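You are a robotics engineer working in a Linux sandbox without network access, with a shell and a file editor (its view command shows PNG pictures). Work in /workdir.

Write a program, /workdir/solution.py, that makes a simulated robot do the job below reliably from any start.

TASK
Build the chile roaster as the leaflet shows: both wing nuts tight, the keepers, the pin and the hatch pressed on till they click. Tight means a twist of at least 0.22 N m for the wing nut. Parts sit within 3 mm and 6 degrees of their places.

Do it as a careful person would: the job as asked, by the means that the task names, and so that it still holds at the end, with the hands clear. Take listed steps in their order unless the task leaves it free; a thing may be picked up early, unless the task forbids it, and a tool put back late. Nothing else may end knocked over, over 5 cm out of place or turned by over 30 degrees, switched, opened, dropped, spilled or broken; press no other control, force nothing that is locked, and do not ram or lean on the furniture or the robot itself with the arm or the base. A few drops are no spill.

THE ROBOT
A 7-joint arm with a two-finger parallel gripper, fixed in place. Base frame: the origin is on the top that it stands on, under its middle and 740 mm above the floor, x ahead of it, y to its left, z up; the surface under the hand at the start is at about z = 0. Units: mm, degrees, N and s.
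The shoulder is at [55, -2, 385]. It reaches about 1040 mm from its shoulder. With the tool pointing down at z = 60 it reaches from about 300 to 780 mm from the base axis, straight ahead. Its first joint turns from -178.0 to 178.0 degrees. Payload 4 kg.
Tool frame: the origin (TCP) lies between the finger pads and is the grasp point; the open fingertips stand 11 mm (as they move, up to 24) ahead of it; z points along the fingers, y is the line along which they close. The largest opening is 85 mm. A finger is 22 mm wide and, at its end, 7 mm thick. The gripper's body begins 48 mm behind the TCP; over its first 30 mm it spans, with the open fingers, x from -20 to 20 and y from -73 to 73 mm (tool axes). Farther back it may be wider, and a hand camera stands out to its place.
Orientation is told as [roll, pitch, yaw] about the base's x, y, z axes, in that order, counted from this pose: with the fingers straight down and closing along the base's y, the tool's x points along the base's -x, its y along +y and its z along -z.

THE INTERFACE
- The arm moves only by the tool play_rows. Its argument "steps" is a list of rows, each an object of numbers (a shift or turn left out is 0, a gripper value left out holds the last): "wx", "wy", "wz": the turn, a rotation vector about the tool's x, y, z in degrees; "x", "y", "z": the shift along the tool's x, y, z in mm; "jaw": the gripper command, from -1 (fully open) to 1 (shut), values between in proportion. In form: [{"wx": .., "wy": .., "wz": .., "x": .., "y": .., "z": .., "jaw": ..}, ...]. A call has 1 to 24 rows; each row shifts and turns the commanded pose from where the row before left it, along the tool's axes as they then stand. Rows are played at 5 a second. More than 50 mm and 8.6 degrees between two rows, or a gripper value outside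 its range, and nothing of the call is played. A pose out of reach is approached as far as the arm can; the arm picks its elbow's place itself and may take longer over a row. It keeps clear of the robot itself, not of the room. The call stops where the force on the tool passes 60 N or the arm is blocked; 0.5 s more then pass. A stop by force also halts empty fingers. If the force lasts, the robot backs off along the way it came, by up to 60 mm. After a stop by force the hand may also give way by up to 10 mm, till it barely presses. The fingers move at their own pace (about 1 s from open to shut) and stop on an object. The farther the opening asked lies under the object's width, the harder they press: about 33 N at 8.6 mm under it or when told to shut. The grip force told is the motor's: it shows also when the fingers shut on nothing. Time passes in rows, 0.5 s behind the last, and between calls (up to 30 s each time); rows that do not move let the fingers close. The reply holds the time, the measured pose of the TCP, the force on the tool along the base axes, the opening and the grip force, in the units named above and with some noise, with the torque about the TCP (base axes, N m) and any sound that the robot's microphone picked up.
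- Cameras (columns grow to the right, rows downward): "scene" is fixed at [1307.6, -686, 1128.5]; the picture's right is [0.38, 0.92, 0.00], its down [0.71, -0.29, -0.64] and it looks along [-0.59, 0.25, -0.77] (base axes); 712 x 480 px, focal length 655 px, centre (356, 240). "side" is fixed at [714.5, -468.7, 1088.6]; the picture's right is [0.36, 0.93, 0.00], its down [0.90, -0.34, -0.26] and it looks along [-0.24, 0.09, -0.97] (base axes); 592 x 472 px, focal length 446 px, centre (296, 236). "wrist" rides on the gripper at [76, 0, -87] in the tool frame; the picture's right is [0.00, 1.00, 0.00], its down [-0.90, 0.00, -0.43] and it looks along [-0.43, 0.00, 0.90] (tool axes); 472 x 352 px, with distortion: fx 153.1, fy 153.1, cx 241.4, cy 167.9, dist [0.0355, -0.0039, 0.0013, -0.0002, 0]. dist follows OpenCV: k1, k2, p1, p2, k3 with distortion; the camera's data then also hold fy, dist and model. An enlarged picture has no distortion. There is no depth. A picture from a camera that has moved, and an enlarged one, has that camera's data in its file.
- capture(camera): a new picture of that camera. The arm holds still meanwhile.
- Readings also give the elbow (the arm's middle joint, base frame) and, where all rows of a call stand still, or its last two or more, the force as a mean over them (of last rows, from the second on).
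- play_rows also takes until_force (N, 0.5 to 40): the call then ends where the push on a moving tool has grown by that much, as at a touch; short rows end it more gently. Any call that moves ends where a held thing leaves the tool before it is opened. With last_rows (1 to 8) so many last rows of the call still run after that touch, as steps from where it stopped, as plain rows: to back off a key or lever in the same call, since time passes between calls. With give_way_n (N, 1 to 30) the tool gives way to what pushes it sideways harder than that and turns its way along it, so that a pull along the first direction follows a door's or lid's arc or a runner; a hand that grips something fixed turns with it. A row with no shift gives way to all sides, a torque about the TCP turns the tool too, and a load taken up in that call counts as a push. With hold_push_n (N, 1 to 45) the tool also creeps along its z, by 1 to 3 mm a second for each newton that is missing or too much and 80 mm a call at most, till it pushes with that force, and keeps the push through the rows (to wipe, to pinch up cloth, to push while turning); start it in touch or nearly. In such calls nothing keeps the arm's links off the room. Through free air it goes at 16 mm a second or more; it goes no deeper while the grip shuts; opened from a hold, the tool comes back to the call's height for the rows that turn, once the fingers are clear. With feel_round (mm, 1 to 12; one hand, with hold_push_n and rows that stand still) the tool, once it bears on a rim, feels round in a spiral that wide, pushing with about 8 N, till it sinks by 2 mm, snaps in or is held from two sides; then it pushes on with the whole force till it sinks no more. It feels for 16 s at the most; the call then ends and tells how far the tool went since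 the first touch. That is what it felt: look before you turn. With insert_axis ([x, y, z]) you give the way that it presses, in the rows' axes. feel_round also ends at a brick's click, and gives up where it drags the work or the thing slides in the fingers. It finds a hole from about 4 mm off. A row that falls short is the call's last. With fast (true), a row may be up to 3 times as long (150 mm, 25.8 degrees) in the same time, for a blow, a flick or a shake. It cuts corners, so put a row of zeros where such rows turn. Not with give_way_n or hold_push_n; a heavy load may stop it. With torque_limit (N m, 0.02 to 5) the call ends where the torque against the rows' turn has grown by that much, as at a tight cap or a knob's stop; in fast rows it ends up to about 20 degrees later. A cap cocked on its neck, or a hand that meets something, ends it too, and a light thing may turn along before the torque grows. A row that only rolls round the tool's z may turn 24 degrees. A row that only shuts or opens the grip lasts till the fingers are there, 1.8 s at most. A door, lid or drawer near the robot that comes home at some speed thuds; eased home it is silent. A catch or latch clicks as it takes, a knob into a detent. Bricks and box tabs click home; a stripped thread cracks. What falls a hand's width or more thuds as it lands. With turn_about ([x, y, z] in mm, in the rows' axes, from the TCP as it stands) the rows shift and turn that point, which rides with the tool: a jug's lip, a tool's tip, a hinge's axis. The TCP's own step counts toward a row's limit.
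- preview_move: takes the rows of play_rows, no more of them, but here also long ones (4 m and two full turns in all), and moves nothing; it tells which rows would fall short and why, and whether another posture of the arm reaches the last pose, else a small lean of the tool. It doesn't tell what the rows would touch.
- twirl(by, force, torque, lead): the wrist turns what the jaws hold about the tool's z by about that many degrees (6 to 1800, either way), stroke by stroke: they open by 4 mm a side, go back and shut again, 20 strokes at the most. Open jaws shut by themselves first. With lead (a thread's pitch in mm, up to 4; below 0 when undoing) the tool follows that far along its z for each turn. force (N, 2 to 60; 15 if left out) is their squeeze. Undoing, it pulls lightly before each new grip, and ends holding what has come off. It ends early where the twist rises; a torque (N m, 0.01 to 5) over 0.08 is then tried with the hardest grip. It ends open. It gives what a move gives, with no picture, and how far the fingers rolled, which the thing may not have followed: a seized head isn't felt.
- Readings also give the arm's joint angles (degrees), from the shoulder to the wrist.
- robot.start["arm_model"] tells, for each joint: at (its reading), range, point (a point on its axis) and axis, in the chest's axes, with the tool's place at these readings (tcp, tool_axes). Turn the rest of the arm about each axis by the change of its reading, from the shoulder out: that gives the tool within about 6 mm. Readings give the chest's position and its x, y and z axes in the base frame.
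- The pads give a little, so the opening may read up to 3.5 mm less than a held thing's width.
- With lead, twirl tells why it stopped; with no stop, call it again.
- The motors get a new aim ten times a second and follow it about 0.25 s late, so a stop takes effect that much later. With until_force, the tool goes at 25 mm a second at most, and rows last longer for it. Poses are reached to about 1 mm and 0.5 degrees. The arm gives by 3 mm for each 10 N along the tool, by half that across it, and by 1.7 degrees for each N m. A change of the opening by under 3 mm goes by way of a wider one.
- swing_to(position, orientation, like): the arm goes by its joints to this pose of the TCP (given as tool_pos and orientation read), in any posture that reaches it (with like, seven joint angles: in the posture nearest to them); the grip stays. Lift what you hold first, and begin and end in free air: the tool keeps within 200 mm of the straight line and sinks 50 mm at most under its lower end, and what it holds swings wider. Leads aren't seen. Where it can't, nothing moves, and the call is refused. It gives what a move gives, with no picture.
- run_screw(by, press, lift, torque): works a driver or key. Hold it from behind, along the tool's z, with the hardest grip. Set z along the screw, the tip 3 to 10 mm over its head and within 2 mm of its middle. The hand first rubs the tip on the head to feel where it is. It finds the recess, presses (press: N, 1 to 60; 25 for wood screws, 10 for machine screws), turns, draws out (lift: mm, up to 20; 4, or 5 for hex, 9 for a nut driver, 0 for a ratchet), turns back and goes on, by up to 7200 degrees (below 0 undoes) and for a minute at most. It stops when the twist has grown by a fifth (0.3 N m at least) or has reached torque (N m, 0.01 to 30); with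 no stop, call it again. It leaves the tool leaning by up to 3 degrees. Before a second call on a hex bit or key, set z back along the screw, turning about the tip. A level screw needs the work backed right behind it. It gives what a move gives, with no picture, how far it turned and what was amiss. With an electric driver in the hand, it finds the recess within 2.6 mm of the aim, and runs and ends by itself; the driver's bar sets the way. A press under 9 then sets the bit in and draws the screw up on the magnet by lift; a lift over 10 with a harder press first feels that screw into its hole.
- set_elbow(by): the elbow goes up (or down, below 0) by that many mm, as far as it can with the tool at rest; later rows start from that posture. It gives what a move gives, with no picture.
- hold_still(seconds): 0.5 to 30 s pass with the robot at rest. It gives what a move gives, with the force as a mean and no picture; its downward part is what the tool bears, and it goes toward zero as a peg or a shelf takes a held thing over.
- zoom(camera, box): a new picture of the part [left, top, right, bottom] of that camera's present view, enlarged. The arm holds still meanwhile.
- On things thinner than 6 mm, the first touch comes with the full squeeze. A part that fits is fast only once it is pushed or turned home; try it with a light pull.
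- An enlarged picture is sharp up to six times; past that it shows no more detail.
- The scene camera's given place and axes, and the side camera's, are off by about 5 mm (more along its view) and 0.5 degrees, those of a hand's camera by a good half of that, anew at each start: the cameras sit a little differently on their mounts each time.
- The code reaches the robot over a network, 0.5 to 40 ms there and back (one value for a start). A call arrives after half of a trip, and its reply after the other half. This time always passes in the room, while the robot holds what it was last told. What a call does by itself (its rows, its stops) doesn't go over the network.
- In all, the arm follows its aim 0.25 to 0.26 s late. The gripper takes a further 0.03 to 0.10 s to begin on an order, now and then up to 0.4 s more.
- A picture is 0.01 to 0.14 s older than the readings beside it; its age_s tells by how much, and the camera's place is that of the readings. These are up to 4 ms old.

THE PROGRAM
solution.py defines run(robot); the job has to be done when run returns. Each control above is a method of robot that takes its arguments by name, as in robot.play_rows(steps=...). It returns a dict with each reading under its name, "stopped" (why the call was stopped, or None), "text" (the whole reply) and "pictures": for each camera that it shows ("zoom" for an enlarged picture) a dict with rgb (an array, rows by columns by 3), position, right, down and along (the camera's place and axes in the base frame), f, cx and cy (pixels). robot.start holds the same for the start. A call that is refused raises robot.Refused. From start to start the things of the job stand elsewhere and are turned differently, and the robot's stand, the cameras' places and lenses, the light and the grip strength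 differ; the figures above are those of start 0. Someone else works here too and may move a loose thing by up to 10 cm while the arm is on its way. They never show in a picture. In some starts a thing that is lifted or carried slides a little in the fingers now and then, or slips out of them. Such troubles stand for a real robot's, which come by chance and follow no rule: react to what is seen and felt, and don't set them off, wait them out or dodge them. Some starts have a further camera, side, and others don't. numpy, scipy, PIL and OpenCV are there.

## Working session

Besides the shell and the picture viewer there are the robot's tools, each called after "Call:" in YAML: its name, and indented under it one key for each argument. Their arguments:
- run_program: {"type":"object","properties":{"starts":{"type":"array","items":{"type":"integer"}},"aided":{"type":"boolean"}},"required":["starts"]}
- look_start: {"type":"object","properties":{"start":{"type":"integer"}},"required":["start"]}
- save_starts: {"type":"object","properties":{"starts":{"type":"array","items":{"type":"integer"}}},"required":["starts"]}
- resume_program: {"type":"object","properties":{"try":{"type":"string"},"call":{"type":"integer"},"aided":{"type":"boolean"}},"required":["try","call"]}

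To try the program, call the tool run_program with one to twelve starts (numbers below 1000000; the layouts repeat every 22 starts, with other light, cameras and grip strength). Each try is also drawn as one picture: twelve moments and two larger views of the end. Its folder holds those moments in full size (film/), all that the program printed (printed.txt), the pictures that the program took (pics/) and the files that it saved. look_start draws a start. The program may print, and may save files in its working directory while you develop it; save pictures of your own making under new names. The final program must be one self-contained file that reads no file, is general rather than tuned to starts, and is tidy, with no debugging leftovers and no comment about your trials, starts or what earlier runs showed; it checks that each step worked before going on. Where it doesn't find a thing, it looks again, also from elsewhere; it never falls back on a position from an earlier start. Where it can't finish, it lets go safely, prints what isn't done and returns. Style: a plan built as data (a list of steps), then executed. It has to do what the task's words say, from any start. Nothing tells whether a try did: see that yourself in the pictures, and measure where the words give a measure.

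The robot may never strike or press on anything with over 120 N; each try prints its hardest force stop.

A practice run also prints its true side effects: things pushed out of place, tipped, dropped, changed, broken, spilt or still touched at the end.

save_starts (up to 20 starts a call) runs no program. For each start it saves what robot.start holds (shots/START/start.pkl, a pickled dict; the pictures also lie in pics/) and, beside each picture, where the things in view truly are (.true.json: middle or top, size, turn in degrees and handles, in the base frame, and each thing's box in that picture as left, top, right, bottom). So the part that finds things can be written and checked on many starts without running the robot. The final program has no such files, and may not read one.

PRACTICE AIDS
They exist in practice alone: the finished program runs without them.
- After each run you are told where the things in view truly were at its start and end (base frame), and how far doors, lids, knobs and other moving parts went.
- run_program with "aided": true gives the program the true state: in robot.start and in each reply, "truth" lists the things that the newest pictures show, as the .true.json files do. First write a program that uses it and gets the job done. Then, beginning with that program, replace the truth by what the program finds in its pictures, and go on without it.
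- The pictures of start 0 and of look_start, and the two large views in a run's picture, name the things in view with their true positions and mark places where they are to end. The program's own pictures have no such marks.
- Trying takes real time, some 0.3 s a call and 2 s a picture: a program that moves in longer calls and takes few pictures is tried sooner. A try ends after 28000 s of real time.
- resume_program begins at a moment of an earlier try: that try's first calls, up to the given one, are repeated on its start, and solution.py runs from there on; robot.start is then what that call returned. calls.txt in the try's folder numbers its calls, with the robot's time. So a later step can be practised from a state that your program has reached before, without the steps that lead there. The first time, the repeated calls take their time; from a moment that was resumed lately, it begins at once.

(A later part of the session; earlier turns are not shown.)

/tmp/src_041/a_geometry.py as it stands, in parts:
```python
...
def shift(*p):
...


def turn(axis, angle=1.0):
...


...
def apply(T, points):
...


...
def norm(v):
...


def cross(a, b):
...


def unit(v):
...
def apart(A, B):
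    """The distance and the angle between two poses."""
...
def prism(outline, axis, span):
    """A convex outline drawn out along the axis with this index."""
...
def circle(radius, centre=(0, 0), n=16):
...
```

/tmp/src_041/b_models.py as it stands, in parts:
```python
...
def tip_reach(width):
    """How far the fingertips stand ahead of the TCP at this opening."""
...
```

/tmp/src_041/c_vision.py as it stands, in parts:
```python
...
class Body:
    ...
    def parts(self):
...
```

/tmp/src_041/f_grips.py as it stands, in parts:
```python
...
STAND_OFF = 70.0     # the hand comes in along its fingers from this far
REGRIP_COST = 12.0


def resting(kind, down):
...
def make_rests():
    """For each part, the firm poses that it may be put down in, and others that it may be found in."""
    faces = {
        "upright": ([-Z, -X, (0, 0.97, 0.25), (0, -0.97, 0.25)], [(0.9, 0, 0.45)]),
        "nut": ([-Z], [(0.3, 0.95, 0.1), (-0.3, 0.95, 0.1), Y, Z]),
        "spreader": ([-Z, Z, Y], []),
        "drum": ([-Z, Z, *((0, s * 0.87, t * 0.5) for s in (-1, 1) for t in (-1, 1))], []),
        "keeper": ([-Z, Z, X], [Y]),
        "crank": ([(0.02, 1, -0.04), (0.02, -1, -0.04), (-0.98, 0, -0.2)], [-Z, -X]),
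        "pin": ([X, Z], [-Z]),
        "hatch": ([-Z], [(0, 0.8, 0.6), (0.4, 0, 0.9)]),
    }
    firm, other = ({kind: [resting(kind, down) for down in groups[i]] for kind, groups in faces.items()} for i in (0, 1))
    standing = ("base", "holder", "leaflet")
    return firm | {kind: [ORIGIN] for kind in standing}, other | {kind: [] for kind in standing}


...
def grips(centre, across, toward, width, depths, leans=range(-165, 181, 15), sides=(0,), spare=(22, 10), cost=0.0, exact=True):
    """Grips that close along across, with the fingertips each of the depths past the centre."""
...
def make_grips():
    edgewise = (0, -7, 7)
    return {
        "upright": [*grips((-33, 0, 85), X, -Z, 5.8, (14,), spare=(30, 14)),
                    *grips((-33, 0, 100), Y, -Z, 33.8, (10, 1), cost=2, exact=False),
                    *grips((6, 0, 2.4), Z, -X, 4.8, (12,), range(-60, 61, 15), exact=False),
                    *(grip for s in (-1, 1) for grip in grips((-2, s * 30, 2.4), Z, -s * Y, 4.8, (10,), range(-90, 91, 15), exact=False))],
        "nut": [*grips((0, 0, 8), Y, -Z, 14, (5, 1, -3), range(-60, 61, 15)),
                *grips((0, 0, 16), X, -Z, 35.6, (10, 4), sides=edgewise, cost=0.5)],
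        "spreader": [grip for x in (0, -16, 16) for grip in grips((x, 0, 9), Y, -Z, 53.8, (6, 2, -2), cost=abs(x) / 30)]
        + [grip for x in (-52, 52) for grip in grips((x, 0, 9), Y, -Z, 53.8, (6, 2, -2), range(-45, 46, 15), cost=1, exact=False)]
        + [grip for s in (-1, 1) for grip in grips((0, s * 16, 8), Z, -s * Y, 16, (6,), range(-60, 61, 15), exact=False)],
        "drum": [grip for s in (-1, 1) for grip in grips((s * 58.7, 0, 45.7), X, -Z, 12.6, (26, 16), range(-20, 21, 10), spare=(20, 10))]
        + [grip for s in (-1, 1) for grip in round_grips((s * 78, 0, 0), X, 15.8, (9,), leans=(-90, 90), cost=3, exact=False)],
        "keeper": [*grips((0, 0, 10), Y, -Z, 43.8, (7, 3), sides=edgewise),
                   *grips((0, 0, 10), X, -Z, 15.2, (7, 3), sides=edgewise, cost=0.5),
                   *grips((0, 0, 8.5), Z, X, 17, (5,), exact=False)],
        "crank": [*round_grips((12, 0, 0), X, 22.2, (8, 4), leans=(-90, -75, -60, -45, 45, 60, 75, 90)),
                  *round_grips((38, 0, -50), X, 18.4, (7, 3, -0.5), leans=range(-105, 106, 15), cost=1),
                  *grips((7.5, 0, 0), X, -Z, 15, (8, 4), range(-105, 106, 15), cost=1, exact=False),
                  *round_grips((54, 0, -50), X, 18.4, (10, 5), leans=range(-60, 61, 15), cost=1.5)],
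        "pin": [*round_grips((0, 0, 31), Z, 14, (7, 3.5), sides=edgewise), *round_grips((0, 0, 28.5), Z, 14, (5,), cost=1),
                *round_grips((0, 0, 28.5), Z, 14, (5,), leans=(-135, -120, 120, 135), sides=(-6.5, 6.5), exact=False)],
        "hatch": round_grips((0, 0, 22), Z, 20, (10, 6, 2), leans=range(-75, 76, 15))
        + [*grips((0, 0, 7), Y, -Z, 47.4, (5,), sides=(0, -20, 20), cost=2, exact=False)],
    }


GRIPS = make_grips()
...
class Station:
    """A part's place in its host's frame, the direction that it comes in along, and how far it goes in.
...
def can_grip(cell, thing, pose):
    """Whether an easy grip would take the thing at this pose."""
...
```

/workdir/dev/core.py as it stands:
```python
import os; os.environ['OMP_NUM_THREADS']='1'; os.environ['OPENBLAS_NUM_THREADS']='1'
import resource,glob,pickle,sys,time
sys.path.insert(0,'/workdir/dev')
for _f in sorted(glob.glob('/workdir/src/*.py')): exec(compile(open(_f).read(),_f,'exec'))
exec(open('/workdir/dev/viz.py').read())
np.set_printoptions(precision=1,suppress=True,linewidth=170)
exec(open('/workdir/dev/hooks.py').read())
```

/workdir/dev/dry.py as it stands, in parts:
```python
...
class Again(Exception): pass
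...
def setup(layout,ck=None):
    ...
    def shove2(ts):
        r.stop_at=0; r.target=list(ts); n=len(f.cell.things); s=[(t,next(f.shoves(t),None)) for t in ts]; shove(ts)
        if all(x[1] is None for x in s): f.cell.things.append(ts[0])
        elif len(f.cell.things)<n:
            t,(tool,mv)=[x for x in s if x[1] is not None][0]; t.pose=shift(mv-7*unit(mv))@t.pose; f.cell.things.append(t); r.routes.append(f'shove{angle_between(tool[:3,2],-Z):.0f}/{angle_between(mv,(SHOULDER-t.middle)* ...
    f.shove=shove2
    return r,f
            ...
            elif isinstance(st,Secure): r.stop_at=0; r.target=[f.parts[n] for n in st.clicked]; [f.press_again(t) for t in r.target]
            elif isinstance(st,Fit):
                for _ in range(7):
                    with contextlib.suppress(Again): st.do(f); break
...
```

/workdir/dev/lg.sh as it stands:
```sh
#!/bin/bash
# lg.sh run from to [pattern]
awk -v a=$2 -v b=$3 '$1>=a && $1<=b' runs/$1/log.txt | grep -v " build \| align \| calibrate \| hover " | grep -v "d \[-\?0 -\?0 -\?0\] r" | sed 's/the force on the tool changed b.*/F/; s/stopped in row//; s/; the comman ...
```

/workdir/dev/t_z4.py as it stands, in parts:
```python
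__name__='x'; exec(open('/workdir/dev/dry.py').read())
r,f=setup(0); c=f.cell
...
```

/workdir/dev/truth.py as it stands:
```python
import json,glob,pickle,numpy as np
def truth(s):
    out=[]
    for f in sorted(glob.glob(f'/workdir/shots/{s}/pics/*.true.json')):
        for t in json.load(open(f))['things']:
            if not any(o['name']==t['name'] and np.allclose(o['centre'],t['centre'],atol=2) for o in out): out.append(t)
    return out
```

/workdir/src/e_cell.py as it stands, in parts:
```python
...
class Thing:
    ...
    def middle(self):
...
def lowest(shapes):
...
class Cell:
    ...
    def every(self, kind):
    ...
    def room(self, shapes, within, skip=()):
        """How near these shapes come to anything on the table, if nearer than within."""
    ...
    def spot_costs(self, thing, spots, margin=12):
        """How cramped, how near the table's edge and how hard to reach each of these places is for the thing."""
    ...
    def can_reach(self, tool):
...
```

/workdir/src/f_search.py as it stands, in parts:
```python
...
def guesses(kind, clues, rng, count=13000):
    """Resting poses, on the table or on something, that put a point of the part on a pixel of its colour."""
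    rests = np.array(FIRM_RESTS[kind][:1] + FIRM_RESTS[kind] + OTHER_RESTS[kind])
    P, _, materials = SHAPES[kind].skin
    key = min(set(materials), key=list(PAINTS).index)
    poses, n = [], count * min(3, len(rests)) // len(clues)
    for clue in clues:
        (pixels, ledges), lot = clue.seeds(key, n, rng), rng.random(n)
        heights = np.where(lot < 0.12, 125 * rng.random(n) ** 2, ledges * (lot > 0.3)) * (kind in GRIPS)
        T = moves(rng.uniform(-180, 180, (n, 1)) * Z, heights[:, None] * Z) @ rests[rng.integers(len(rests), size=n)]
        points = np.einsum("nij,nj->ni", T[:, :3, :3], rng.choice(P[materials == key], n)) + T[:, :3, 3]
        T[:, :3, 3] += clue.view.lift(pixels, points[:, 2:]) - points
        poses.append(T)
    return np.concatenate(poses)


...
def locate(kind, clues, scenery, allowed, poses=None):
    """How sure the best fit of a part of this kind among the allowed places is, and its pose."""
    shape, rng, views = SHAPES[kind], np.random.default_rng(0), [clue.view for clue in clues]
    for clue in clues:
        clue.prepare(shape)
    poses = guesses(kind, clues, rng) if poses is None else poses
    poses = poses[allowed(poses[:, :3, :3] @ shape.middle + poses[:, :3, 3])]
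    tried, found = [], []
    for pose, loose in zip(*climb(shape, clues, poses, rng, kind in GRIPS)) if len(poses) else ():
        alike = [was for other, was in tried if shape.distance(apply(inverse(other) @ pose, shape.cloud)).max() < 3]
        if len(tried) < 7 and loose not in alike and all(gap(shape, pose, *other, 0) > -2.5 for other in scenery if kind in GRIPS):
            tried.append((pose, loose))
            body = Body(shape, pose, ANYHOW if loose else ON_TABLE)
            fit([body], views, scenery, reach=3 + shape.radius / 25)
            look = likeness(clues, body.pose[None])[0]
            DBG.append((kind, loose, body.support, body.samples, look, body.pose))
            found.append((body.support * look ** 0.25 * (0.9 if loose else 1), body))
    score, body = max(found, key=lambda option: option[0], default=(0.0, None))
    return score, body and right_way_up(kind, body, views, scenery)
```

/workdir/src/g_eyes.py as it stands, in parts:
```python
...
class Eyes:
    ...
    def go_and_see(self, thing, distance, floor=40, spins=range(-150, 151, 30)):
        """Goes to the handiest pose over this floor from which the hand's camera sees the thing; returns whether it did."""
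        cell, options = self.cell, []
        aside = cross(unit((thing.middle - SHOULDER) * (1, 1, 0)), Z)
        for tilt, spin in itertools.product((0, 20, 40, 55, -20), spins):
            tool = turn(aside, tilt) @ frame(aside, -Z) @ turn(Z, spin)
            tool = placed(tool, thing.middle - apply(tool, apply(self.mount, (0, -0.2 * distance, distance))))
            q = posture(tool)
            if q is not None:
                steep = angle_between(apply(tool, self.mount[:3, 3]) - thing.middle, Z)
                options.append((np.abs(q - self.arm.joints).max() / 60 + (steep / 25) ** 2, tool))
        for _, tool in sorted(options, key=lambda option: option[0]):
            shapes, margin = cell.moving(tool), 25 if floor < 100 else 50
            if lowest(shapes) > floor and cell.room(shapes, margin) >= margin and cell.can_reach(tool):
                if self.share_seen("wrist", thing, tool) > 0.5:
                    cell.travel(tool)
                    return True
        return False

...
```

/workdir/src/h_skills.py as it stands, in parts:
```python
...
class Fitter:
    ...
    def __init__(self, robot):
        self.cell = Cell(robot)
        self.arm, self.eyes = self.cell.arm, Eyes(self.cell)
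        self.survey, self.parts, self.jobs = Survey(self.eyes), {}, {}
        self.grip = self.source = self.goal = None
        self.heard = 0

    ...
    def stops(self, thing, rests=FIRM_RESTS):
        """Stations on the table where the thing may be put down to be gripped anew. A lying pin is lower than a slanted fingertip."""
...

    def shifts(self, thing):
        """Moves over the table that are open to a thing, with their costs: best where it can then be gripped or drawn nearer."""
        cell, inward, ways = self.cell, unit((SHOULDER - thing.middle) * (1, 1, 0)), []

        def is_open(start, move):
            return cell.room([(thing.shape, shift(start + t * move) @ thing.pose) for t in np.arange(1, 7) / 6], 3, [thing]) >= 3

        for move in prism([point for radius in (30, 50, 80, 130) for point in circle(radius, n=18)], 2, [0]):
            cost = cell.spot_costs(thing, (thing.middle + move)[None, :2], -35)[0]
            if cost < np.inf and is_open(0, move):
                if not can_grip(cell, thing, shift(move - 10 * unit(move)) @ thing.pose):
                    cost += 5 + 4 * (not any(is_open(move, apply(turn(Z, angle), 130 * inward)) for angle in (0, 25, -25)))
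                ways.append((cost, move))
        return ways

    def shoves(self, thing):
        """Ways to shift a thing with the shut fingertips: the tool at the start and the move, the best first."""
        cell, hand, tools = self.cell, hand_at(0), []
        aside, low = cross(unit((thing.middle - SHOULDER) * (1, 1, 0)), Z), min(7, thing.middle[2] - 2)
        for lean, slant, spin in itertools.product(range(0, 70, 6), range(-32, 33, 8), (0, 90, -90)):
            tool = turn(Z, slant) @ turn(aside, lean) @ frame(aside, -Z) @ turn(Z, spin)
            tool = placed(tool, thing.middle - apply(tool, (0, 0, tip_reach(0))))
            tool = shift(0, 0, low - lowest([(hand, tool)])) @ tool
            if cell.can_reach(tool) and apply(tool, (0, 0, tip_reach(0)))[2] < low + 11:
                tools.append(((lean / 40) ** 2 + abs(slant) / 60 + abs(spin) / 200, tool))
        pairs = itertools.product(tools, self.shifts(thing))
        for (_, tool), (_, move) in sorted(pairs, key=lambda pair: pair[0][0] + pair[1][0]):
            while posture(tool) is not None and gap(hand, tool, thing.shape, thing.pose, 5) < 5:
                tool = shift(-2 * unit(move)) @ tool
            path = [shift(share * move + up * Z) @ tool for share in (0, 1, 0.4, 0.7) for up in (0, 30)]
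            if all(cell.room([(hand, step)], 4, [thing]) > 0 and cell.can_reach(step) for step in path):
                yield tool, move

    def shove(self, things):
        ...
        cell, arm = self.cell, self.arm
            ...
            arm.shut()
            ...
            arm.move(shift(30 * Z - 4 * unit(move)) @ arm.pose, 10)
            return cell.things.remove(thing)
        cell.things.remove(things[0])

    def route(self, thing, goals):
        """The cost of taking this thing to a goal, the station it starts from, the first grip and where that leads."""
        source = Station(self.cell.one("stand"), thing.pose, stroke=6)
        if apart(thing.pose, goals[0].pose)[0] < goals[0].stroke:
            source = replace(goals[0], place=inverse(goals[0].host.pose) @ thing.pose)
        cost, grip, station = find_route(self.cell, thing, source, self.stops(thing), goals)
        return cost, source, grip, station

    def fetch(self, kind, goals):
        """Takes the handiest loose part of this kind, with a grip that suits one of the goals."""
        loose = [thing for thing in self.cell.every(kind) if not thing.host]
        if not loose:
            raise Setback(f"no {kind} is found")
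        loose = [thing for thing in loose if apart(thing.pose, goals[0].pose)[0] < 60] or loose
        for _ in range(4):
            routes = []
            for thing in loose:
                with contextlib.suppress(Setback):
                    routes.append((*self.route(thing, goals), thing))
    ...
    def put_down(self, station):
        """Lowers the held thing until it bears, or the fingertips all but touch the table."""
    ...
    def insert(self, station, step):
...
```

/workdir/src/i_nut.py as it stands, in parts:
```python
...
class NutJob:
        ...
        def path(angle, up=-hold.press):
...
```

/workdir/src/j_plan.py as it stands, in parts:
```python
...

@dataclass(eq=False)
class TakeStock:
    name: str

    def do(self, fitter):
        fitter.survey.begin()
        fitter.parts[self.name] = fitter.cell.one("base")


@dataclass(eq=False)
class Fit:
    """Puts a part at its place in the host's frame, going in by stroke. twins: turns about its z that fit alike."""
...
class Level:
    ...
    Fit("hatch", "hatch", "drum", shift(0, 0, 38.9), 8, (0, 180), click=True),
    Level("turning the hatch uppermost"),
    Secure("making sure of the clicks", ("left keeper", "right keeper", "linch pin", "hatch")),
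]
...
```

```bash
cd /workdir && python - <<'EOF'
import sys; sys.path.insert(0,'dev'); from ed import *
cut('src/h_skills.py','    def shifts(self, thing):','    def shoves(self, thing):','''    def shifts(self, thing):
        """Moves over the table after which a thing can be gripped, or at least drawn nearer, with their costs."""
        cell, inward = self.cell, unit((SHOULDER - thing.middle) * (1, 1, 0))

        def is_open(start, move):
            return cell.room([(thing.shape, shift(start + t * move) @ thing.pose) for t in np.arange(1, 7) / 6], 3, [thing]) >= 3

        for move in prism([point for radius in (30, 50, 80, 130) for point in circle(radius, n=18)], 2, [0]):
            cost = cell.spot_costs(thing, (thing.middle + move)[None, :2], -30)[0]
            if cost < np.inf and is_open(0, move):
                if can_grip(cell, thing, shift(move - 10 * unit(move)) @ thing.pose):
                    yield cost, move
                elif any(is_open(move, apply(turn(Z, angle), 130 * inward)) for angle in (0, 25, -25)):
                    yield cost + 5, move

''')
sub('src/h_skills.py','range(0, 70, 6), range(-32, 33, 8)','range(0, 70, 10), range(-32, 33, 8)')
sub('src/h_skills.py','cell.room([(hand, step)], 4, [thing]) > 0 and','cell.room([(hand, step)], 4, [thing]) >= 4 and')
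sub('src/h_skills.py','''        aside, low = cross(unit((thing.middle - SHOULDER) * (1, 1, 0)), Z), min(7, thing.middle[2] - 2)
''','''        aside = cross(unit((thing.middle - SHOULDER) * (1, 1, 0)), Z)
''')
sub('src/h_skills.py','''            tool = shift(0, 0, low - lowest([(hand, tool)])) @ tool
            if cell.can_reach(tool) and apply(tool, (0, 0, tip_reach(0)))[2] < low + 11:
''','''            tool = shift(0, 0, 3 - lowest([(hand, tool)])) @ tool
            if cell.can_reach(tool) and apply(tool, (0, 0, tip_reach(0)))[2] < 14:
''')
sub('src/h_skills.py','''            return cell.things.remove(thing)
        cell.things.remove(things[0])
''','''            return cell.things.remove(thing)
        if not self.make_way(things[0]):
            cell.things.remove(things[0])

    def make_way(self, thing):
        """Sets the holder aside if it is bare and stands next to this thing; returns whether it did."""
        for holder in self.cell.every("holder"):
            bare = self.cell.room([(holder.shape, holder.pose)], 3, [holder]) >= 3
            if bare and self.holder_home is None and 0 < norm(holder.middle - thing.middle) < 200:
                self.holder_home = Station(self.cell.one("stand"), holder.pose, stroke=10)
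                self.fetch("holder", self.stops(holder))
                self.put_down(self.goal)
                return True
        return False

    def put_holder_back(self):
        holders, home = self.cell.every("holder"), self.holder_home
        if home and not any(max(apart(holder.pose, home.pose)) < 12 for holder in holders):
            self.fetch("holder", [home])
            self.put_down(home)
''')
sub('src/h_skills.py','self.grip = self.source = self.goal = None','self.grip = self.source = self.goal = self.holder_home = None')
sub('src/f_grips.py','''    standing = ("base", "holder", "leaflet")
    return firm | {kind: [ORIGIN] for kind in standing}, other | {kind: [] for kind in standing}
''','''    return firm | {kind: [ORIGIN] for kind in STANDING}, other | {kind: [] for kind in STANDING}
''')
sub('src/f_grips.py','''REGRIP_COST = 12.0
''','''REGRIP_COST = 12.0
STANDING = ("base", "holder", "leaflet")     # these are always found upright on the table
''')
sub('src/f_grips.py','''        + [*grips((0, 0, 7), Y, -Z, 47.4, (5,), sides=(0, -20, 20), cost=2, exact=False)],
''','''        + [*grips((0, 0, 7), Y, -Z, 47.4, (5,), sides=(0, -20, 20), cost=2, exact=False)],
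        "holder": [*grips((-28, 20, 76), Y, -Z, 23.6, (12,), range(-60, 61, 15))],
''')
sub('src/f_search.py','* (kind in GRIPS)','* (kind not in STANDING)')
sub('src/f_search.py','poses, rng, kind in GRIPS))','poses, rng, kind not in STANDING))')
sub('src/f_search.py','''        if len(tried) < 7 and loose not in alike and all(gap(shape, pose, *other, 0) > -2.5 for other in scenery if kind in GRIPS):
''','''        if len(tried) < 7 and loose not in alike and (kind in STANDING or all(gap(shape, pose, *other, 0) > -2.5 for other in scenery)):
''')
sub('src/j_plan.py','''@dataclass(eq=False)
class Secure:''','''@dataclass(eq=False)
class TidyUp:
    name: str

    def do(self, fitter):
        fitter.put_holder_back()
        fitter.parts[self.name] = None


@dataclass(eq=False)
class Secure:''')
sub('src/j_plan.py','''    Level("turning the hatch uppermost"),
''','''    TidyUp("leaving the holder where it stood"),
    Level("turning the hatch uppermost"),
''')
sub('dev/dry.py','''        if all(x[1] is None for x in s): f.cell.things.append(ts[0])
''','''        if all(x[1] is None for x in s):
            if ts[0] in f.cell.things: r.routes.append('holder'); raise Again()
            f.cell.things.append(ts[0])
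''')
sub('dev/dry.py','''            elif isinstance(st,Fit):
                for _''','''            elif isinstance(st,TidyUp): st.do(f); out+=r.routes
            elif isinstance(st,Fit):
                for _''')
EOF
grep -n "in GRIPS" src/*.py; time python dev/dry.py 0 -v 2>&1 | grep -v "hover\|  way\|over\|gripped\|sits\|load" | tail -40
```

```text
src/f_grips.py:149:    easy = [grip for grip in GRIPS[thing.kind] if grip.cost < 1.5 and grip.pose[:3, 2] @ pose[2, :3] < -0.7]
0 route upright 0 lean 0.11 0.06 5.8 30 True
27 route upright 19.1 lean 15.14 15 33.8 22 False
54 route upright 0 lean 0 0.06 5.8 30 True
81 route nut 1.16 lean 0.01 0.06 14 22 True
110 route nut 1.16 lean 0.01 0.06 14 22 True
133 route spreader 1.44 lean 0.05 0.06 53.8 22 True
171 route drum 0.18 lean 0.01 0.06 12.6 20 True
201 route keeper 0.77 lean 0.03 0.06 43.8 22 True
229 route holder 2.13 lean 15.03 15 23.6 22 True
277 shove [-83.56 99.59 0] [-83.56 99.58 -0] 50 [0 0 0] None
279 route keeper 7.44 lean 30.01 29.96 15.2 10 True
311 route crank 1.45 lean 0.1 0.06 22.2 22 True
339 slid (0 [0 0 -0])
344 route pin 24.6 lean 60.01 30 14 22 False
376 route pin 7.23 lean 45 44.99 14 22 True
377 JUMP [-16.98 46.76 0 113.83 -40.83 6.64 57.07] [-19.25 46.91 -0 122.71 33.74 -13.13 -15.16] line move
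409 route hatch 0.88 lean 0.04 0.06 20 22 True
443 route holder 1.05 lean 15 15.03 23.6 22 True
488 pressed keeper [0 -0 -9] [0 0 0] (snap snap snap snap snap snap snap snap snap snap snap snap snap snap snap)
505 pressed keeper [0 -0 -9] [0 0 0] (snap snap snap snap snap snap snap snap snap snap snap snap snap snap snap)
512 pressed pin [-0 -0 -9] [0 0 0] (snap snap snap snap snap snap snap snap snap snap snap snap snap snap snap)
530 pressed hatch [0 -0 -9] [0 0 0] (snap snap snap snap snap snap snap snap snap snap snap snap snap snap snap)
0 err1.5drum upr:0>0 upr:15>15,0>0 nut:0>0 nut:0>0 spr:0>0 dru:0>0 kee:0>0 kee:15>15,holder,shove50/31,30>30(32s) cra:0>0 pin:60>30,45>45 hat:0>0 15>15 sim 531
real	0m59.223s
user	0m58.935s
sys	0m0.249s
```

```bash
cd /workdir; (python dev/dry.py 1 14 4 > /tmp/d1.txt 2>&1 &) ; python dev/dry.py 16 10 -n -v 2>&1 | grep -B3 -A2 "UNREACH" | cut -c1-200 | head -50; cat /tmp/d1.txt
```

```text
213   way 175 2 2 [56 37 -0 92 -0 51 124] [29 31 -0 123 100 -31 -48]
221 JUMP [29.21 30.87 -0 122.71 100.25 -30.85 -48.33] [29.21 36.11 -0 123.83 -90.51 30.31 144.15] line move
221 JUMP [29.21 36.11 -0 123.83 89.49 -30.31 -35.85] [29.21 41.61 -0 124.33 -100.62 30.89 155.9] line move
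221 UNREACH [29.21 41.61 -0 124.33 79.38 -30.89 -24.1] [375.46 355.33 109.1]
224 JUMP [43.63 49.63 -0 119.11 57.18 -10.65 -30.06] [46.06 49.12 0 116.1 -83.49 5.6 104.31] stroke nutjob
224 JUMP [46.06 49.12 0 116.1 96.51 -5.6 -75.69] [47.94 49.12 0 112.48 -21.63 8.24 36.77] stroke nutjob
--
231   way 95 2 2 [64 37 -0 120 -0 24 -62] [31 29 -0 141 73 -32 -16]
232   way 135 2 2 [64 31 0 118 -0 31 -62] [31 29 -0 141 73 -32 -16]
233   way 175 2 2 [64 26 0 116 -0 38 -62] [31 25 0 140 81 -31 -26]
237 UNREACH [31.04 24.64 0 140.31 81.38 -30.86 -25.96] [278.09 314.47 185.5]
248 stroke 0 88 -92 to -92 w 3 [0 0 0] q3 -0 None
252 route spreader 1.44 lean 0.05 0.04 53.8 22 True
1 err1.4holder upr:0>0 upr:0>0 nut:0>0 nut:0>0 spr:shove40/2,15>15,0>0(10s) dru:0>0 kee:0>0 kee:15>15 cra:15>15 pin:0>0 hat:0>0 sim 414
14 err1.7crank upr:0>0 upr:15>15 nut:0>0 nut:0>0 spr:shove40/16,shove30/42,0>0 dru:0>0 kee:0>0 kee:0>0 cra:15>15 pin:0>0 hat:0>0 sim 409
4 err2.1keeper upr:0>0 upr:0>0 nut:0>0 nut:0>0 spr:15>15,0>0 dru:0>0 kee:0>0 kee:15>15 cra:9>2,30>61,55>64(20s) pin:0>0 hat:15>15 sim 505
```

Call:
run_program:
  starts: [110,111,102,104,92,94,105,98]

```text
start 110: the program ran to its end; ended at 1797 s after 1074 calls; force stops 0; side effects: none; picture: runs/042_start110/film.png
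truly, at the start (base frame, mm): roaster base middle [460.0, -285.0, 19.0], turned 0.0 degrees; roaster upright middle [697.0, -395.0, 56.0], turned 167.0 degrees; roaster upright middle [304.0, -410.0, 56.0], turned 93.0 degrees; flame spreader middle [198.0, -271.0, 8.0], turned 1.0 degrees; mesh drum middle [770.0, -159.0, 46.0], turned 13.0 degrees; crank middle [593.0, -447.0, 35.0], turned -37.0 degrees; wing nut middle [445.0, -89.0, 11.0], turned 143.0 degrees; axle keeper middle [897.0, -348.0, 9.0], turned -70.0 degrees; wing nut middle [219.0, -348.0, 11.0], turned -169.0 degrees; axle keeper middle [120.0, -374.0, 9.0], turned -82.0 degrees; drum hatch middle [284.0, -131.0, 15.0], turned -4.0 degrees; linch pin middle [721.0, -237.0, 19.0], turned -150.0 degrees; chile roaster leaflet middle [504.0, 69.0, 133.0], turned 2.0 degrees; crank holder middle [805.0, -340.0, 46.0], turned 0.0 degrees
truly, at the end (base frame, mm): roaster base middle [437.0, -297.0, 19.0], turned 0.0 degrees; roaster upright middle [554.0, -296.0, 70.0], turned 0.0 degrees; roaster upright middle [319.0, -298.0, 70.0], turned -180.0 degrees; flame spreader middle [437.0, -297.0, 22.0], turned 0.0 degrees; mesh drum middle [454.0, -297.0, 110.0], turned 0.0 degrees; crank middle [573.0, -298.0, 84.0], turned 0.0 degrees; wing nut middle [563.0, -297.0, 30.0], turned 145.0 degrees; axle keeper middle [529.0, -297.0, 129.0], turned -180.0 degrees; wing nut middle [311.0, -298.0, 30.0], turned 146.0 degrees; axle keeper middle [344.0, -298.0, 129.0], turned -180.0 degrees; drum hatch middle [436.0, -296.0, 166.0], turned -180.0 degrees; linch pin middle [565.0, -297.0, 119.0], turned 82.0 degrees; chile roaster leaflet middle [504.0, 69.0, 133.0], turned 2.0 degrees; crank holder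 middle [806.0, -341.0, 46.0], turned 1.0 degrees
right keeper: no grip leads the keeper to its place
right keeper: no grip leads the keeper to its place
linch pin: no grip leads the pin to its place
The roaster is built.

start 111: the program ran to its end; ended at 1515 s after 1063 calls; force stops 0; side effects: none; picture: runs/042_start111/film.png
truly, at the start (base frame, mm): roaster base middle [484.0, 278.0, 19.0], turned 10.0 degrees; roaster upright middle [-22.0, 427.0, 56.0], turned -172.0 degrees; roaster upright middle [452.0, 464.0, 56.0], turned -27.0 degrees; flame spreader middle [771.0, 443.0, 8.0], turned 147.0 degrees; mesh drum middle [145.0, 292.0, 46.0], turned -178.0 degrees; crank middle [293.0, 458.0, 35.0], turned -114.0 degrees; wing nut middle [402.0, 558.0, 11.0], turned 78.0 degrees; axle keeper middle [363.0, 493.0, 9.0], turned 133.0 degrees; wing nut middle [174.0, 416.0, 11.0], turned -49.0 degrees; axle keeper middle [571.0, 449.0, 9.0], turned -44.0 degrees; drum hatch middle [725.0, 265.0, 15.0], turned 115.0 degrees; linch pin middle [335.0, 517.0, 19.0], turned 116.0 degrees; chile roaster leaflet middle [453.0, 34.0, 133.0], turned 176.0 degrees
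truly, at the end (base frame, mm): roaster base middle [486.0, 269.0, 19.0], turned 11.0 degrees; roaster upright middle [370.0, 246.0, 70.0], turned -169.0 degrees; roaster upright middle [602.0, 291.0, 70.0], turned 11.0 degrees; flame spreader middle [487.0, 269.0, 22.0], turned -169.0 degrees; mesh drum middle [470.0, 266.0, 110.0], turned -169.0 degrees; crank middle [354.0, 244.0, 84.0], turned -170.0 degrees; wing nut middle [610.0, 292.0, 30.0], turned -16.0 degrees; axle keeper middle [395.0, 251.0, 129.0], turned 11.0 degrees; wing nut middle [362.0, 245.0, 30.0], turned 163.0 degrees; axle keeper middle [577.0, 286.0, 129.0], turned 11.0 degrees; drum hatch middle [487.0, 269.0, 166.0], turned 11.0 degrees; linch pin middle [360.0, 245.0, 119.0], turned 12.0 degrees; chile roaster leaflet middle [453.0, 34.0, 133.0], turned 176.0 degrees
flame spreader: no grip leads the spreader to its place
flame spreader: no grip leads the spreader to its place
flame spreader: no grip leads the spreader to its place
flame spreader: no grip leads the spreader to its place
flame spreader: no grip leads the spreader to its place
flame spreader: no grip leads the spreader to its place
drum: a move was stopped (stopped in row 5: the held thing left the tool; the commanded pose is now the measured one)
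left keeper: the keeper doesn't sit right
The roaster is built.

start 102: the program ran to its end; ended at 1532 s after 1326 calls; force stops 3, the hardest at 66 N; side effects: none; picture: runs/042_start102/film.png
truly, at the start (base frame, mm): roaster base middle [440.0, 385.0, 19.0], turned 180.0 degrees; roaster upright middle [176.0, 494.0, 56.0], turned 145.0 degrees; roaster upright middle [701.0, 397.0, 56.0], turned -54.0 degrees; flame spreader middle [826.0, 361.0, 8.0], turned 110.0 degrees; mesh drum middle [153.0, 267.0, 46.0], turned 178.0 degrees; crank middle [10.0, 373.0, 35.0], turned -27.0 degrees; wing nut middle [348.0, 515.0, 11.0], turned 92.0 degrees; axle keeper middle [296.0, 512.0, 9.0], turned -51.0 degrees; wing nut middle [407.0, 508.0, 11.0], turned -162.0 degrees; axle keeper middle [452.0, 249.0, 9.0], turned -82.0 degrees; drum hatch middle [600.0, 229.0, 15.0], turned -159.0 degrees; linch pin middle [79.0, 504.0, 19.0], turned -177.0 degrees; crank holder middle [65.0, 425.0, 46.0], turned 177.0 degrees; chile roaster leaflet middle [364.0, 67.0, 133.0], turned -179.0 degrees
truly, at the end (base frame, mm): roaster base middle [447.0, 387.0, 19.0], turned -179.0 degrees; roaster upright middle [565.0, 388.0, 70.0], turned 0.0 degrees; roaster upright middle [330.0, 386.0, 70.0], turned -179.0 degrees; flame spreader middle [826.0, 361.0, 8.0], turned 110.0 degrees; mesh drum middle [153.0, 267.0, 46.0], turned 178.0 degrees; crank middle [10.0, 373.0, 35.0], turned -27.0 degrees; wing nut middle [321.0, 386.0, 30.0], turned 170.0 degrees; axle keeper middle [296.0, 512.0, 9.0], turned -51.0 degrees; wing nut middle [573.0, 388.0, 30.0], turned 153.0 degrees; axle keeper middle [452.0, 249.0, 9.0], turned -82.0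 degrees; drum hatch middle [600.0, 229.0, 15.0], turned -159.0 degrees; linch pin middle [79.0, 504.0, 19.0], turned -177.0 degrees; chile roaster leaflet middle [364.0, 67.0, 133.0], turned -179.0 degrees
right upright: a swing was stopped (the held thing left the tool; the commanded pose is now the measured one)
tightening the left wing nut: there is no free way for the arm
tightening the right wing nut: the nut isn't seen on its stud
right wing nut: no nut is found
right wing nut: no nut is found
right wing nut: no nut is found
right wing nut: a swing was stopped (the force on the tool passed its limit at 60 N (the readings are from after the stop); the commanded pose is now the measured one)
right wing nut: no grip leads the nut to its place
right wing nut: a swing was stopped (the force on the tool passed its limit at 60 N (the readings are from after the stop); the commanded pose is now the measured one)
right wing nut: no grip leads the nut to its place
right wing nut: a swing was stopped (the force on the tool passed its limit at 66 N (the readings are from after the stop); the commanded pose is now the measured one)
Not done: right wing nut, tightening the right wing nut, flame spreader, drum, left keeper, right keeper, crank, linch pin, hatch, leaving the holder where it stood, turning the hatch uppermost, making sure of the clicks

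start 104: the program ran to its end; ended at 1685 s after 1060 calls; force stops 0; side effects: none; picture: runs/042_start104/film.png
truly, at the start (base frame, mm): roaster base middle [501.0, 385.0, 19.0], turned -180.0 degrees; roaster upright middle [253.0, 491.0, 56.0], turned 88.0 degrees; roaster upright middle [583.0, 253.0, 56.0], turned -116.0 degrees; flame spreader middle [722.0, 284.0, 8.0], turned 85.0 degrees; mesh drum middle [199.0, 263.0, 46.0], turned -176.0 degrees; crank middle [164.0, 492.0, 19.0], turned -64.0 degrees; wing nut middle [371.0, 277.0, 11.0], turned 172.0 degrees; axle keeper middle [384.0, 498.0, 9.0], turned 74.0 degrees; wing nut middle [661.0, 529.0, 11.0], turned 17.0 degrees; axle keeper middle [469.0, 515.0, 9.0], turned 57.0 degrees; drum hatch middle [798.0, 454.0, 15.0], turned -43.0 degrees; linch pin middle [38.0, 380.0, 19.0], turned -121.0 degrees; chile roaster leaflet middle [486.0, 28.0, 133.0], turned 174.0 degrees
truly, at the end (base frame, mm): roaster base middle [491.0, 383.0, 19.0], turned 178.0 degrees; roaster upright middle [608.0, 380.0, 70.0], turned -2.0 degrees; roaster upright middle [373.0, 386.0, 70.0], turned 179.0 degrees; flame spreader middle [491.0, 382.0, 22.0], turned -2.0 degrees; mesh drum middle [474.0, 383.0, 110.0], turned 178.0 degrees; crank middle [354.0, 386.0, 84.0], turned 180.0 degrees; wing nut middle [617.0, 379.0, 30.0], turned 153.0 degrees; axle keeper middle [398.0, 385.0, 129.0], turned 178.0 degrees; wing nut middle [365.0, 386.0, 30.0], turned -30.0 degrees; axle keeper middle [583.0, 380.0, 129.0], turned -1.0 degrees; drum hatch middle [491.0, 383.0, 166.0], turned -2.0 degrees; linch pin middle [362.0, 386.0, 119.0], turned 11.0 degrees; chile roaster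 leaflet middle [486.0, 28.0, 133.0], turned 174.0 degrees; crank holder middle [132.0, 487.0, 46.0], turned -145.0 degrees
right wing nut: the fingers missed the nut
The roaster is built.

start 92: the program ran to its end; ended at 1632 s after 1039 calls; force stops 0; side effects: none; picture: runs/042_start92/film.png
truly, at the start (base frame, mm): roaster base middle [494.0, 308.0, 19.0], turned -178.0 degrees; roaster upright middle [232.0, 431.0, 56.0], turned -90.0 degrees; roaster upright middle [635.0, 147.0, 56.0], turned -146.0 degrees; flame spreader middle [880.0, 211.0, 8.0], turned -166.0 degrees; mesh drum middle [298.0, 148.0, 46.0], turned 175.0 degrees; crank middle [165.0, 373.0, 16.0], turned -8.0 degrees; wing nut middle [354.0, 440.0, 11.0], turned 70.0 degrees; axle keeper middle [91.0, 323.0, 9.0], turned -156.0 degrees; wing nut middle [546.0, 109.0, 11.0], turned -152.0 degrees; axle keeper middle [760.0, 220.0, 9.0], turned 37.0 degrees; drum hatch middle [777.0, 359.0, 15.0], turned 57.0 degrees; linch pin middle [109.0, 438.0, 19.0], turned -7.0 degrees; crank holder middle [186.0, 331.0, 46.0], turned 155.0 degrees
truly, at the end (base frame, mm): roaster base middle [473.0, 319.0, 19.0], turned -178.0 degrees; roaster upright middle [355.0, 316.0, 70.0], turned -178.0 degrees; roaster upright middle [590.0, 323.0, 70.0], turned 2.0 degrees; flame spreader middle [474.0, 319.0, 22.0], turned 2.0 degrees; mesh drum middle [455.0, 319.0, 110.0], turned -179.0 degrees; crank middle [339.0, 315.0, 84.0], turned -175.0 degrees; wing nut middle [599.0, 323.0, 30.0], turned -35.0 degrees; axle keeper middle [565.0, 322.0, 129.0], turned 2.0 degrees; wing nut middle [347.0, 316.0, 30.0], turned 150.0 degrees; axle keeper middle [380.0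, 316.0, 129.0], turned 2.0 degrees; drum hatch middle [472.0, 317.0, 166.0], turned -179.0 degrees; linch pin middle [343.0, 315.0, 119.0], turned 14.0 degrees; chile roaster leaflet middle [399.0, -51.0, 133.0], turned 178.0 degrees; crank holder middle [187.0, 333.0, 46.0], turned 154.0 degrees
right wing nut: the fingers missed the nut
hatch: the hatch doesn't sit right
The roaster is built.

start 94: the program ran to its end; ended at 1349 s after 829 calls; force stops 0; side effects: none; picture: runs/042_start94/film.png
truly, at the start (base frame, mm): roaster base middle [466.0, 406.0, 19.0], turned -175.0 degrees; roaster upright middle [223.0, 534.0, 56.0], turned 105.0 degrees; roaster upright middle [726.0, 466.0, 56.0], turned -81.0 degrees; flame spreader middle [730.0, 365.0, 8.0], turned 178.0 degrees; mesh drum middle [117.0, 289.0, 46.0], turned -171.0 degrees; crank middle [154.0, 418.0, 35.0], turned -7.0 degrees; wing nut middle [449.0, 227.0, 11.0], turned 42.0 degrees; axle keeper middle [-51.0, 530.0, 9.0], turned -48.0 degrees; wing nut middle [519.0, 269.0, 11.0], turned 115.0 degrees; axle keeper middle [526.0, 534.0, 9.0], turned -175.0 degrees; drum hatch middle [744.0, 257.0, 15.0], turned -78.0 degrees; linch pin middle [343.0, 538.0, 19.0], turned -11.0 degrees; crank holder middle [106.0, 485.0, 46.0], turned 153.0 degrees; chile roaster leaflet middle [422.0, 41.0, 133.0], turned -168.0 degrees
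truly, at the end (base frame, mm): roaster base middle [467.0, 405.0, 19.0], turned -179.0 degrees; roaster upright middle [585.0, 409.0, 70.0], turned 2.0 degrees; roaster upright middle [349.0, 403.0, 70.0], turned -178.0 degrees; flame spreader middle [468.0, 406.0, 22.0], turned -179.0 degrees; mesh drum middle [450.0, 405.0, 110.0], turned -179.0 degrees; crank middle [333.0, 404.0, 84.0], turned -178.0 degrees; wing nut middle [341.0, 402.0, 30.0], turned -26.0 degrees; axle keeper middle [560.0, 408.0, 129.0], turned -179.0 degrees; wing nut middle [593.0, 408.0, 30.0], turned 155.0 degrees; axle keeper middle [374.0, 403.0, 129.0], turned -178.0 degrees; drum hatch middle [468.0, 404.0, 166.0], turned -179.0 degrees; linch pin middle [339.0, 403.0, 119.0], turned -49.0 degrees; chile roaster leaflet middle [422.0, 41.0, 133.0], turned -168.0 degrees; crank holder middle [106.0, 485.0, 46.0], turned 153.0 degrees
The roaster is built.

start 105: the program ran to its end; ended at 1616 s after 1030 calls; force stops 0; side effects: none; picture: runs/042_start105/film.png
truly, at the start (base frame, mm): roaster base middle [499.0, 314.0, 19.0], turned -179.0 degrees; roaster upright middle [306.0, 503.0, 56.0], turned -83.0 degrees; roaster upright middle [579.0, 466.0, 56.0], turned 10.0 degrees; flame spreader middle [807.0, 430.0, 8.0], turned 38.0 degrees; mesh drum middle [123.0, 267.0, 46.0], turned 176.0 degrees; crank middle [-4.0, 458.0, 10.0], turned -111.0 degrees; wing nut middle [194.0, 570.0, 11.0], turned -6.0 degrees; axle keeper middle [98.0, 555.0, 9.0], turned 154.0 degrees; wing nut middle [501.0, 547.0, 11.0], turned -71.0 degrees; axle keeper middle [453.0, 524.0, 9.0], turned 157.0 degrees; drum hatch middle [764.0, 236.0, 15.0],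 turned -92.0 degrees; linch pin middle [124.0, 359.0, 19.0], turned -139.0 degrees; chile roaster leaflet middle [391.0, 43.0, 133.0], turned 172.0 degrees
truly, at the end (base frame, mm): roaster base middle [460.0, 315.0, 19.0], turned -179.0 degrees; roaster upright middle [577.0, 318.0, 70.0], turned 1.0 degrees; roaster upright middle [342.0, 313.0, 70.0], turned -179.0 degrees; flame spreader middle [459.0, 315.0, 22.0], turned 1.0 degrees; mesh drum middle [441.0, 314.0, 110.0], turned -179.0 degrees; crank middle [324.0, 312.0, 84.0], turned -177.0 degrees; wing nut middle [586.0, 317.0, 30.0], turned 147.0 degrees; axle keeper middle [367.0, 313.0, 129.0], turned -179.0 degrees; wing nut middle [334.0, 313.0, 30.0], turned -27.0 degrees; axle keeper middle [552.0, 317.0, 129.0], turned 2.0 degrees; drum hatch middle [459.0, 313.0, 166.0], turned -179.0 degrees; linch pin middle [330.0, 312.0, 119.0], turned -142.0 degrees; chile roaster leaflet middle [391.0, 43.0, 133.0], turned 172.0 degrees; crank holder middle [104.0, 470.0, 46.0], turned -179.0 degrees
The roaster is built.

start 98: the program ran to its end; ended at 306 s after 322 calls; force stops 0; side effects: none; picture: runs/042_start98/film.png
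truly, at the start (base frame, mm): roaster base middle [405.0, 349.0, 19.0], turned -177.0 degrees; roaster upright middle [157.0, 501.0, 56.0], turned -57.0 degrees; roaster upright middle [706.0, 450.0, 56.0], turned 114.0 degrees; flame spreader middle [703.0, 336.0, 8.0], turned -171.0 degrees; mesh drum middle [67.0, 279.0, 46.0], turned 176.0 degrees; crank middle [-72.0, 394.0, 35.0], turned -110.0 degrees; wing nut middle [193.0, 420.0, 11.0], turned -160.0 degrees; axle keeper middle [293.0, 470.0, 9.0], turned -66.0 degrees; wing nut middle [384.0, 235.0, 11.0], turned -140.0 degrees; axle keeper middle [436.0, 187.0, 9.0], turned 73.0 degrees; drum hatch middle [718.0, 214.0, 15.0], turned 146.0 degrees; linch pin middle [101.0, 417.0, 19.0], turned 175.0 degrees; chile roaster leaflet middle [361.0, 53.0, 133.0], turned 179.0 degrees
truly, at the end (base frame, mm): roaster base middle [405.0, 349.0, 19.0], turned -177.0 degrees; roaster upright middle [523.0, 355.0, 70.0], turned 3.0 degrees; roaster upright middle [287.0, 344.0, 70.0], turned -177.0 degrees; flame spreader middle [703.0, 336.0, 8.0], turned -171.0 degrees; mesh drum middle [67.0, 279.0, 46.0], turned 176.0 degrees; crank middle [-72.0, 394.0, 35.0], turned -110.0 degrees; wing nut middle [193.0, 420.0, 11.0], turned -160.0 degrees; axle keeper middle [293.0, 470.0, 9.0], turned -66.0 degrees; wing nut middle [521.0, 379.0, 26.0], turned -134.0 degrees; axle keeper middle [436.0, 187.0, 9.0], turned 73.0 degrees; drum hatch middle [718.0, 214.0, 15.0], turned 146.0 degrees; linch pin middle [101.0, 417.0, 19.0], turned 175.0 degrees; chile roaster leaflet middle [361.0, 53.0, 133.0], turned 179.0 degrees
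left wing nut: the nut slipped out
left wing nut: no grip leads the nut to its place
left wing nut: no grip leads the nut to its place
left wing nut: no grip leads the nut to its place
left wing nut: no grip leads the nut to its place
left wing nut: no grip leads the nut to its place
left wing nut: no grip leads the nut to its place
left wing nut: no grip leads the nut to its place
Not done: left wing nut, tightening the left wing nut, right wing nut, tightening the right wing nut, flame spreader, drum, left keeper, right keeper, crank, linch pin, hatch, leaving the holder where it stood, turning the hatch uppermost, making sure of the clicks
```

```bash
cd /workdir; dev/lg.sh 042_start98 120 400 | cut -c1-150 | head -70
```

```text
122 pushed 4 (0.16 [0.55 0.08 0]) [0.5 -1.2 0.7] 5.8  F
127 fit8 upright d [0.48 0.03 0.14] r [-0.07 0.21 0.22] sup 0.88 975 
127 sits 0.27 0.22 ()
127 CHECKPOINT right upright 127.1 cpu 78 rss 390
127 route upright 0.44 lean 14.96 14.94 5.8 30 True
130   way 135 2 2 [40 47 3 77 -3 56 -123] [34 65 -0 41 3 60 -12]
137 fit9 upright d [0.53 0.65 0.01] r [0.11 0.02 0.05] sup 0.99 239 
142 gripped 5.8 5.8 [-0.97 0.84 -0.12] [-0.09 0.21 0.22]
146   way 135 2 2 [34 68 -2 24 4 74 -10] [46 22 0 117 -20 33 63]
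152 fit11 upright d [0.64 -0.28 0.27] r [0.1 0.17 0.3] sup 0.9 634 
155 over (21.31 [0.5 -0.21 0])
158 pushed 4 (0.22 [0.56 0.61 0]) [0.4 -0.8 0.1] 5.8  F
163 fit13 upright d [0.27 0.19 0.42] r [0.07 0.14 0.04] sup 0.94 847 
163 sits 0.77 0.15 ()
163 CHECKPOINT left wing nut 163.4 cpu 80 rss 390
163 route nut 1.16 lean 0.01 0.12 14 22 True
168 fit14 nut d [0.38 0.16 0] r [0 0 -0.03] sup 0.99 136 
173 gripped 14.7 14 [-0.53 0.65 0.46] [0.1 -0.22 0.02]
176   way 135 2 3 [53 34 24 114 -23 36 26] [37 49 -0 71 0 60 -25]
178   way 175 2 3 [55 30 27 112 -19 42 23] [37 47 0 70 0 62 -25]
184 SETBACK left wing nut the nut slipped out
186 fit16 nut d [-0.62 1.69 5.46] r [-0.27 0.71 -90.87] sup 0.36 265 18
190   way 135 2 1 [39 54 0 64 -0 63 -26] [37 45 -0 68 -0 67 -30]
192 fit17 nut d [-8.48 23.21 -10.02] r [38.74 -100.99 -95.26] sup 0.93 588 3
196 CHECKPOINT left wing nut 196.4 cpu 91 rss 390
196 SETBACK left wing nut no grip leads the nut to its place
203 spot nut 0.62 [521.1 379.1 25.74] [-0.22 -0.98 0.03]
203 spot nut 0.62 [521.1 379.1 25.74] [-0.22 -0.98 0.03]
213 closer nut 0.62 [521.09 378.99 26.28] [-0.3 -0.95 0.04]
213 CHECKPOINT left wing nut 213.2 cpu 102 rss 390
213 SETBACK left wing nut no grip leads the nut to its place
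218 spot nut 0.68 [521.1 378.92 25.48] [-0.12 -0.99 -0.01]
218 spot nut 0.68 [521.1 378.92 25.48] [-0.12 -0.99 -0.01]
228 closer nut 0.65 [520.78 378.74 25.91] [-0.23 -0.97 0.03]
228 CHECKPOINT left wing nut 228.1 cpu 113 rss 390
228 SETBACK left wing nut no grip leads the nut to its place
234 spot nut 0.67 [521.28 378.79 24.71] [-0.13 -0.99 -0.02]
234 spot nut 0.67 [521.28 378.79 24.71] [-0.13 -0.99 -0.02]
245 closer nut 0.66 [520.94 378.66 25.59] [-0.21 -0.98 -0.01]
245 CHECKPOINT left wing nut 245.1 cpu 126 rss 390
245 SETBACK left wing nut no grip leads the nut to its place
251 spot nut 0.63 [520.65 378.75 22.85] [0.01 -1 -0.02]
251 spot nut 0.63 [520.65 378.75 22.85] [0.01 -1 -0.02]
263 closer nut 0.66 [521.11 378.97 26.2] [-0.29 -0.96 0]
263 CHECKPOINT left wing nut 263.3 cpu 140 rss 390
263 SETBACK left wing nut no grip leads the nut to its place
269 spot nut 0.66 [521.08 378.96 27.49] [-0.3 -0.94 0.13]
269 spot nut 0.66 [521.08 378.96 27.49] [-0.3 -0.94 0.13]
282 closer nut 0.63 [520.93 378.85 26.05] [-0.25 -0.97 -0]
282 CHECKPOINT left wing nut 281.6 cpu 153 rss 390
282 SETBACK left wing nut no grip leads the nut to its place
287 spot nut 0.66 [521.23 379.18 27.24] [-0.31 -0.94 0.13]
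287 spot nut 0.66 [521.23 379.18 27.24] [-0.31 -0.94 0.13]
301 closer nut 0.63 [521.05 378.75 26.21] [-0.29 -0.96 0.05]
301 CHECKPOINT left wing nut 301.2 cpu 169 rss 390
301 SETBACK left wing nut no grip leads the nut to its place
```

```bash
cd /workdir && grep -n "SETBACK\|CHECKPOINT" runs/042_start102/log.txt | cut -c1-170
```

```text
29:68 CHECKPOINT left upright 67.8 cpu 62 rss 352
42:101 CHECKPOINT right upright 101.1 cpu 64 rss 352
51:129 SETBACK right upright a swing was stopped (the held thing left the tool; the commanded pose is now the measured one)
66:144 CHECKPOINT right upright 143.9 cpu 78 rss 352
80:183 CHECKPOINT left wing nut 182.6 cpu 80 rss 352
96:217 CHECKPOINT tightening the left wing nut 217.2 cpu 82 rss 352
136:399 SETBACK tightening the left wing nut there is no free way for the arm
147:409 CHECKPOINT tightening the left wing nut 408.9 cpu 99 rss 352
226:634 CHECKPOINT right wing nut 634.3 cpu 113 rss 352
247:687 CHECKPOINT tightening the right wing nut 687.3 cpu 118 rss 352
323:1067 SETBACK tightening the right wing nut the nut isn't seen on its stud
357:1165 CHECKPOINT right wing nut 1165 cpu 198 rss 373
358:1165 SETBACK right wing nut no nut is found
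387:1246 CHECKPOINT right wing nut 1245.9 cpu 244 rss 373
388:1246 SETBACK right wing nut no nut is found
415:1330 CHECKPOINT right wing nut 1329.6 cpu 289 rss 373
416:1330 SETBACK right wing nut no nut is found
448:1419 SETBACK right wing nut a swing was stopped (the force on the tool passed its limit at 60 N (the readings are from after the stop); th
459:1419 CHECKPOINT right wing nut 1419 cpu 329 rss 373
460:1419 SETBACK right wing nut no grip leads the nut to its place
476:1444 SETBACK right wing nut a swing was stopped (the force on the tool passed its limit at 60 N (the readings are from after the stop); th
487:1444 CHECKPOINT right wing nut 1443.8 cpu 343 rss 373
488:1444 SETBACK right wing nut no grip leads the nut to its place
524:1532 SETBACK right wing nut a swing was stopped (the force on the tool passed its limit at 66 N (the readings are from after the stop); th
```

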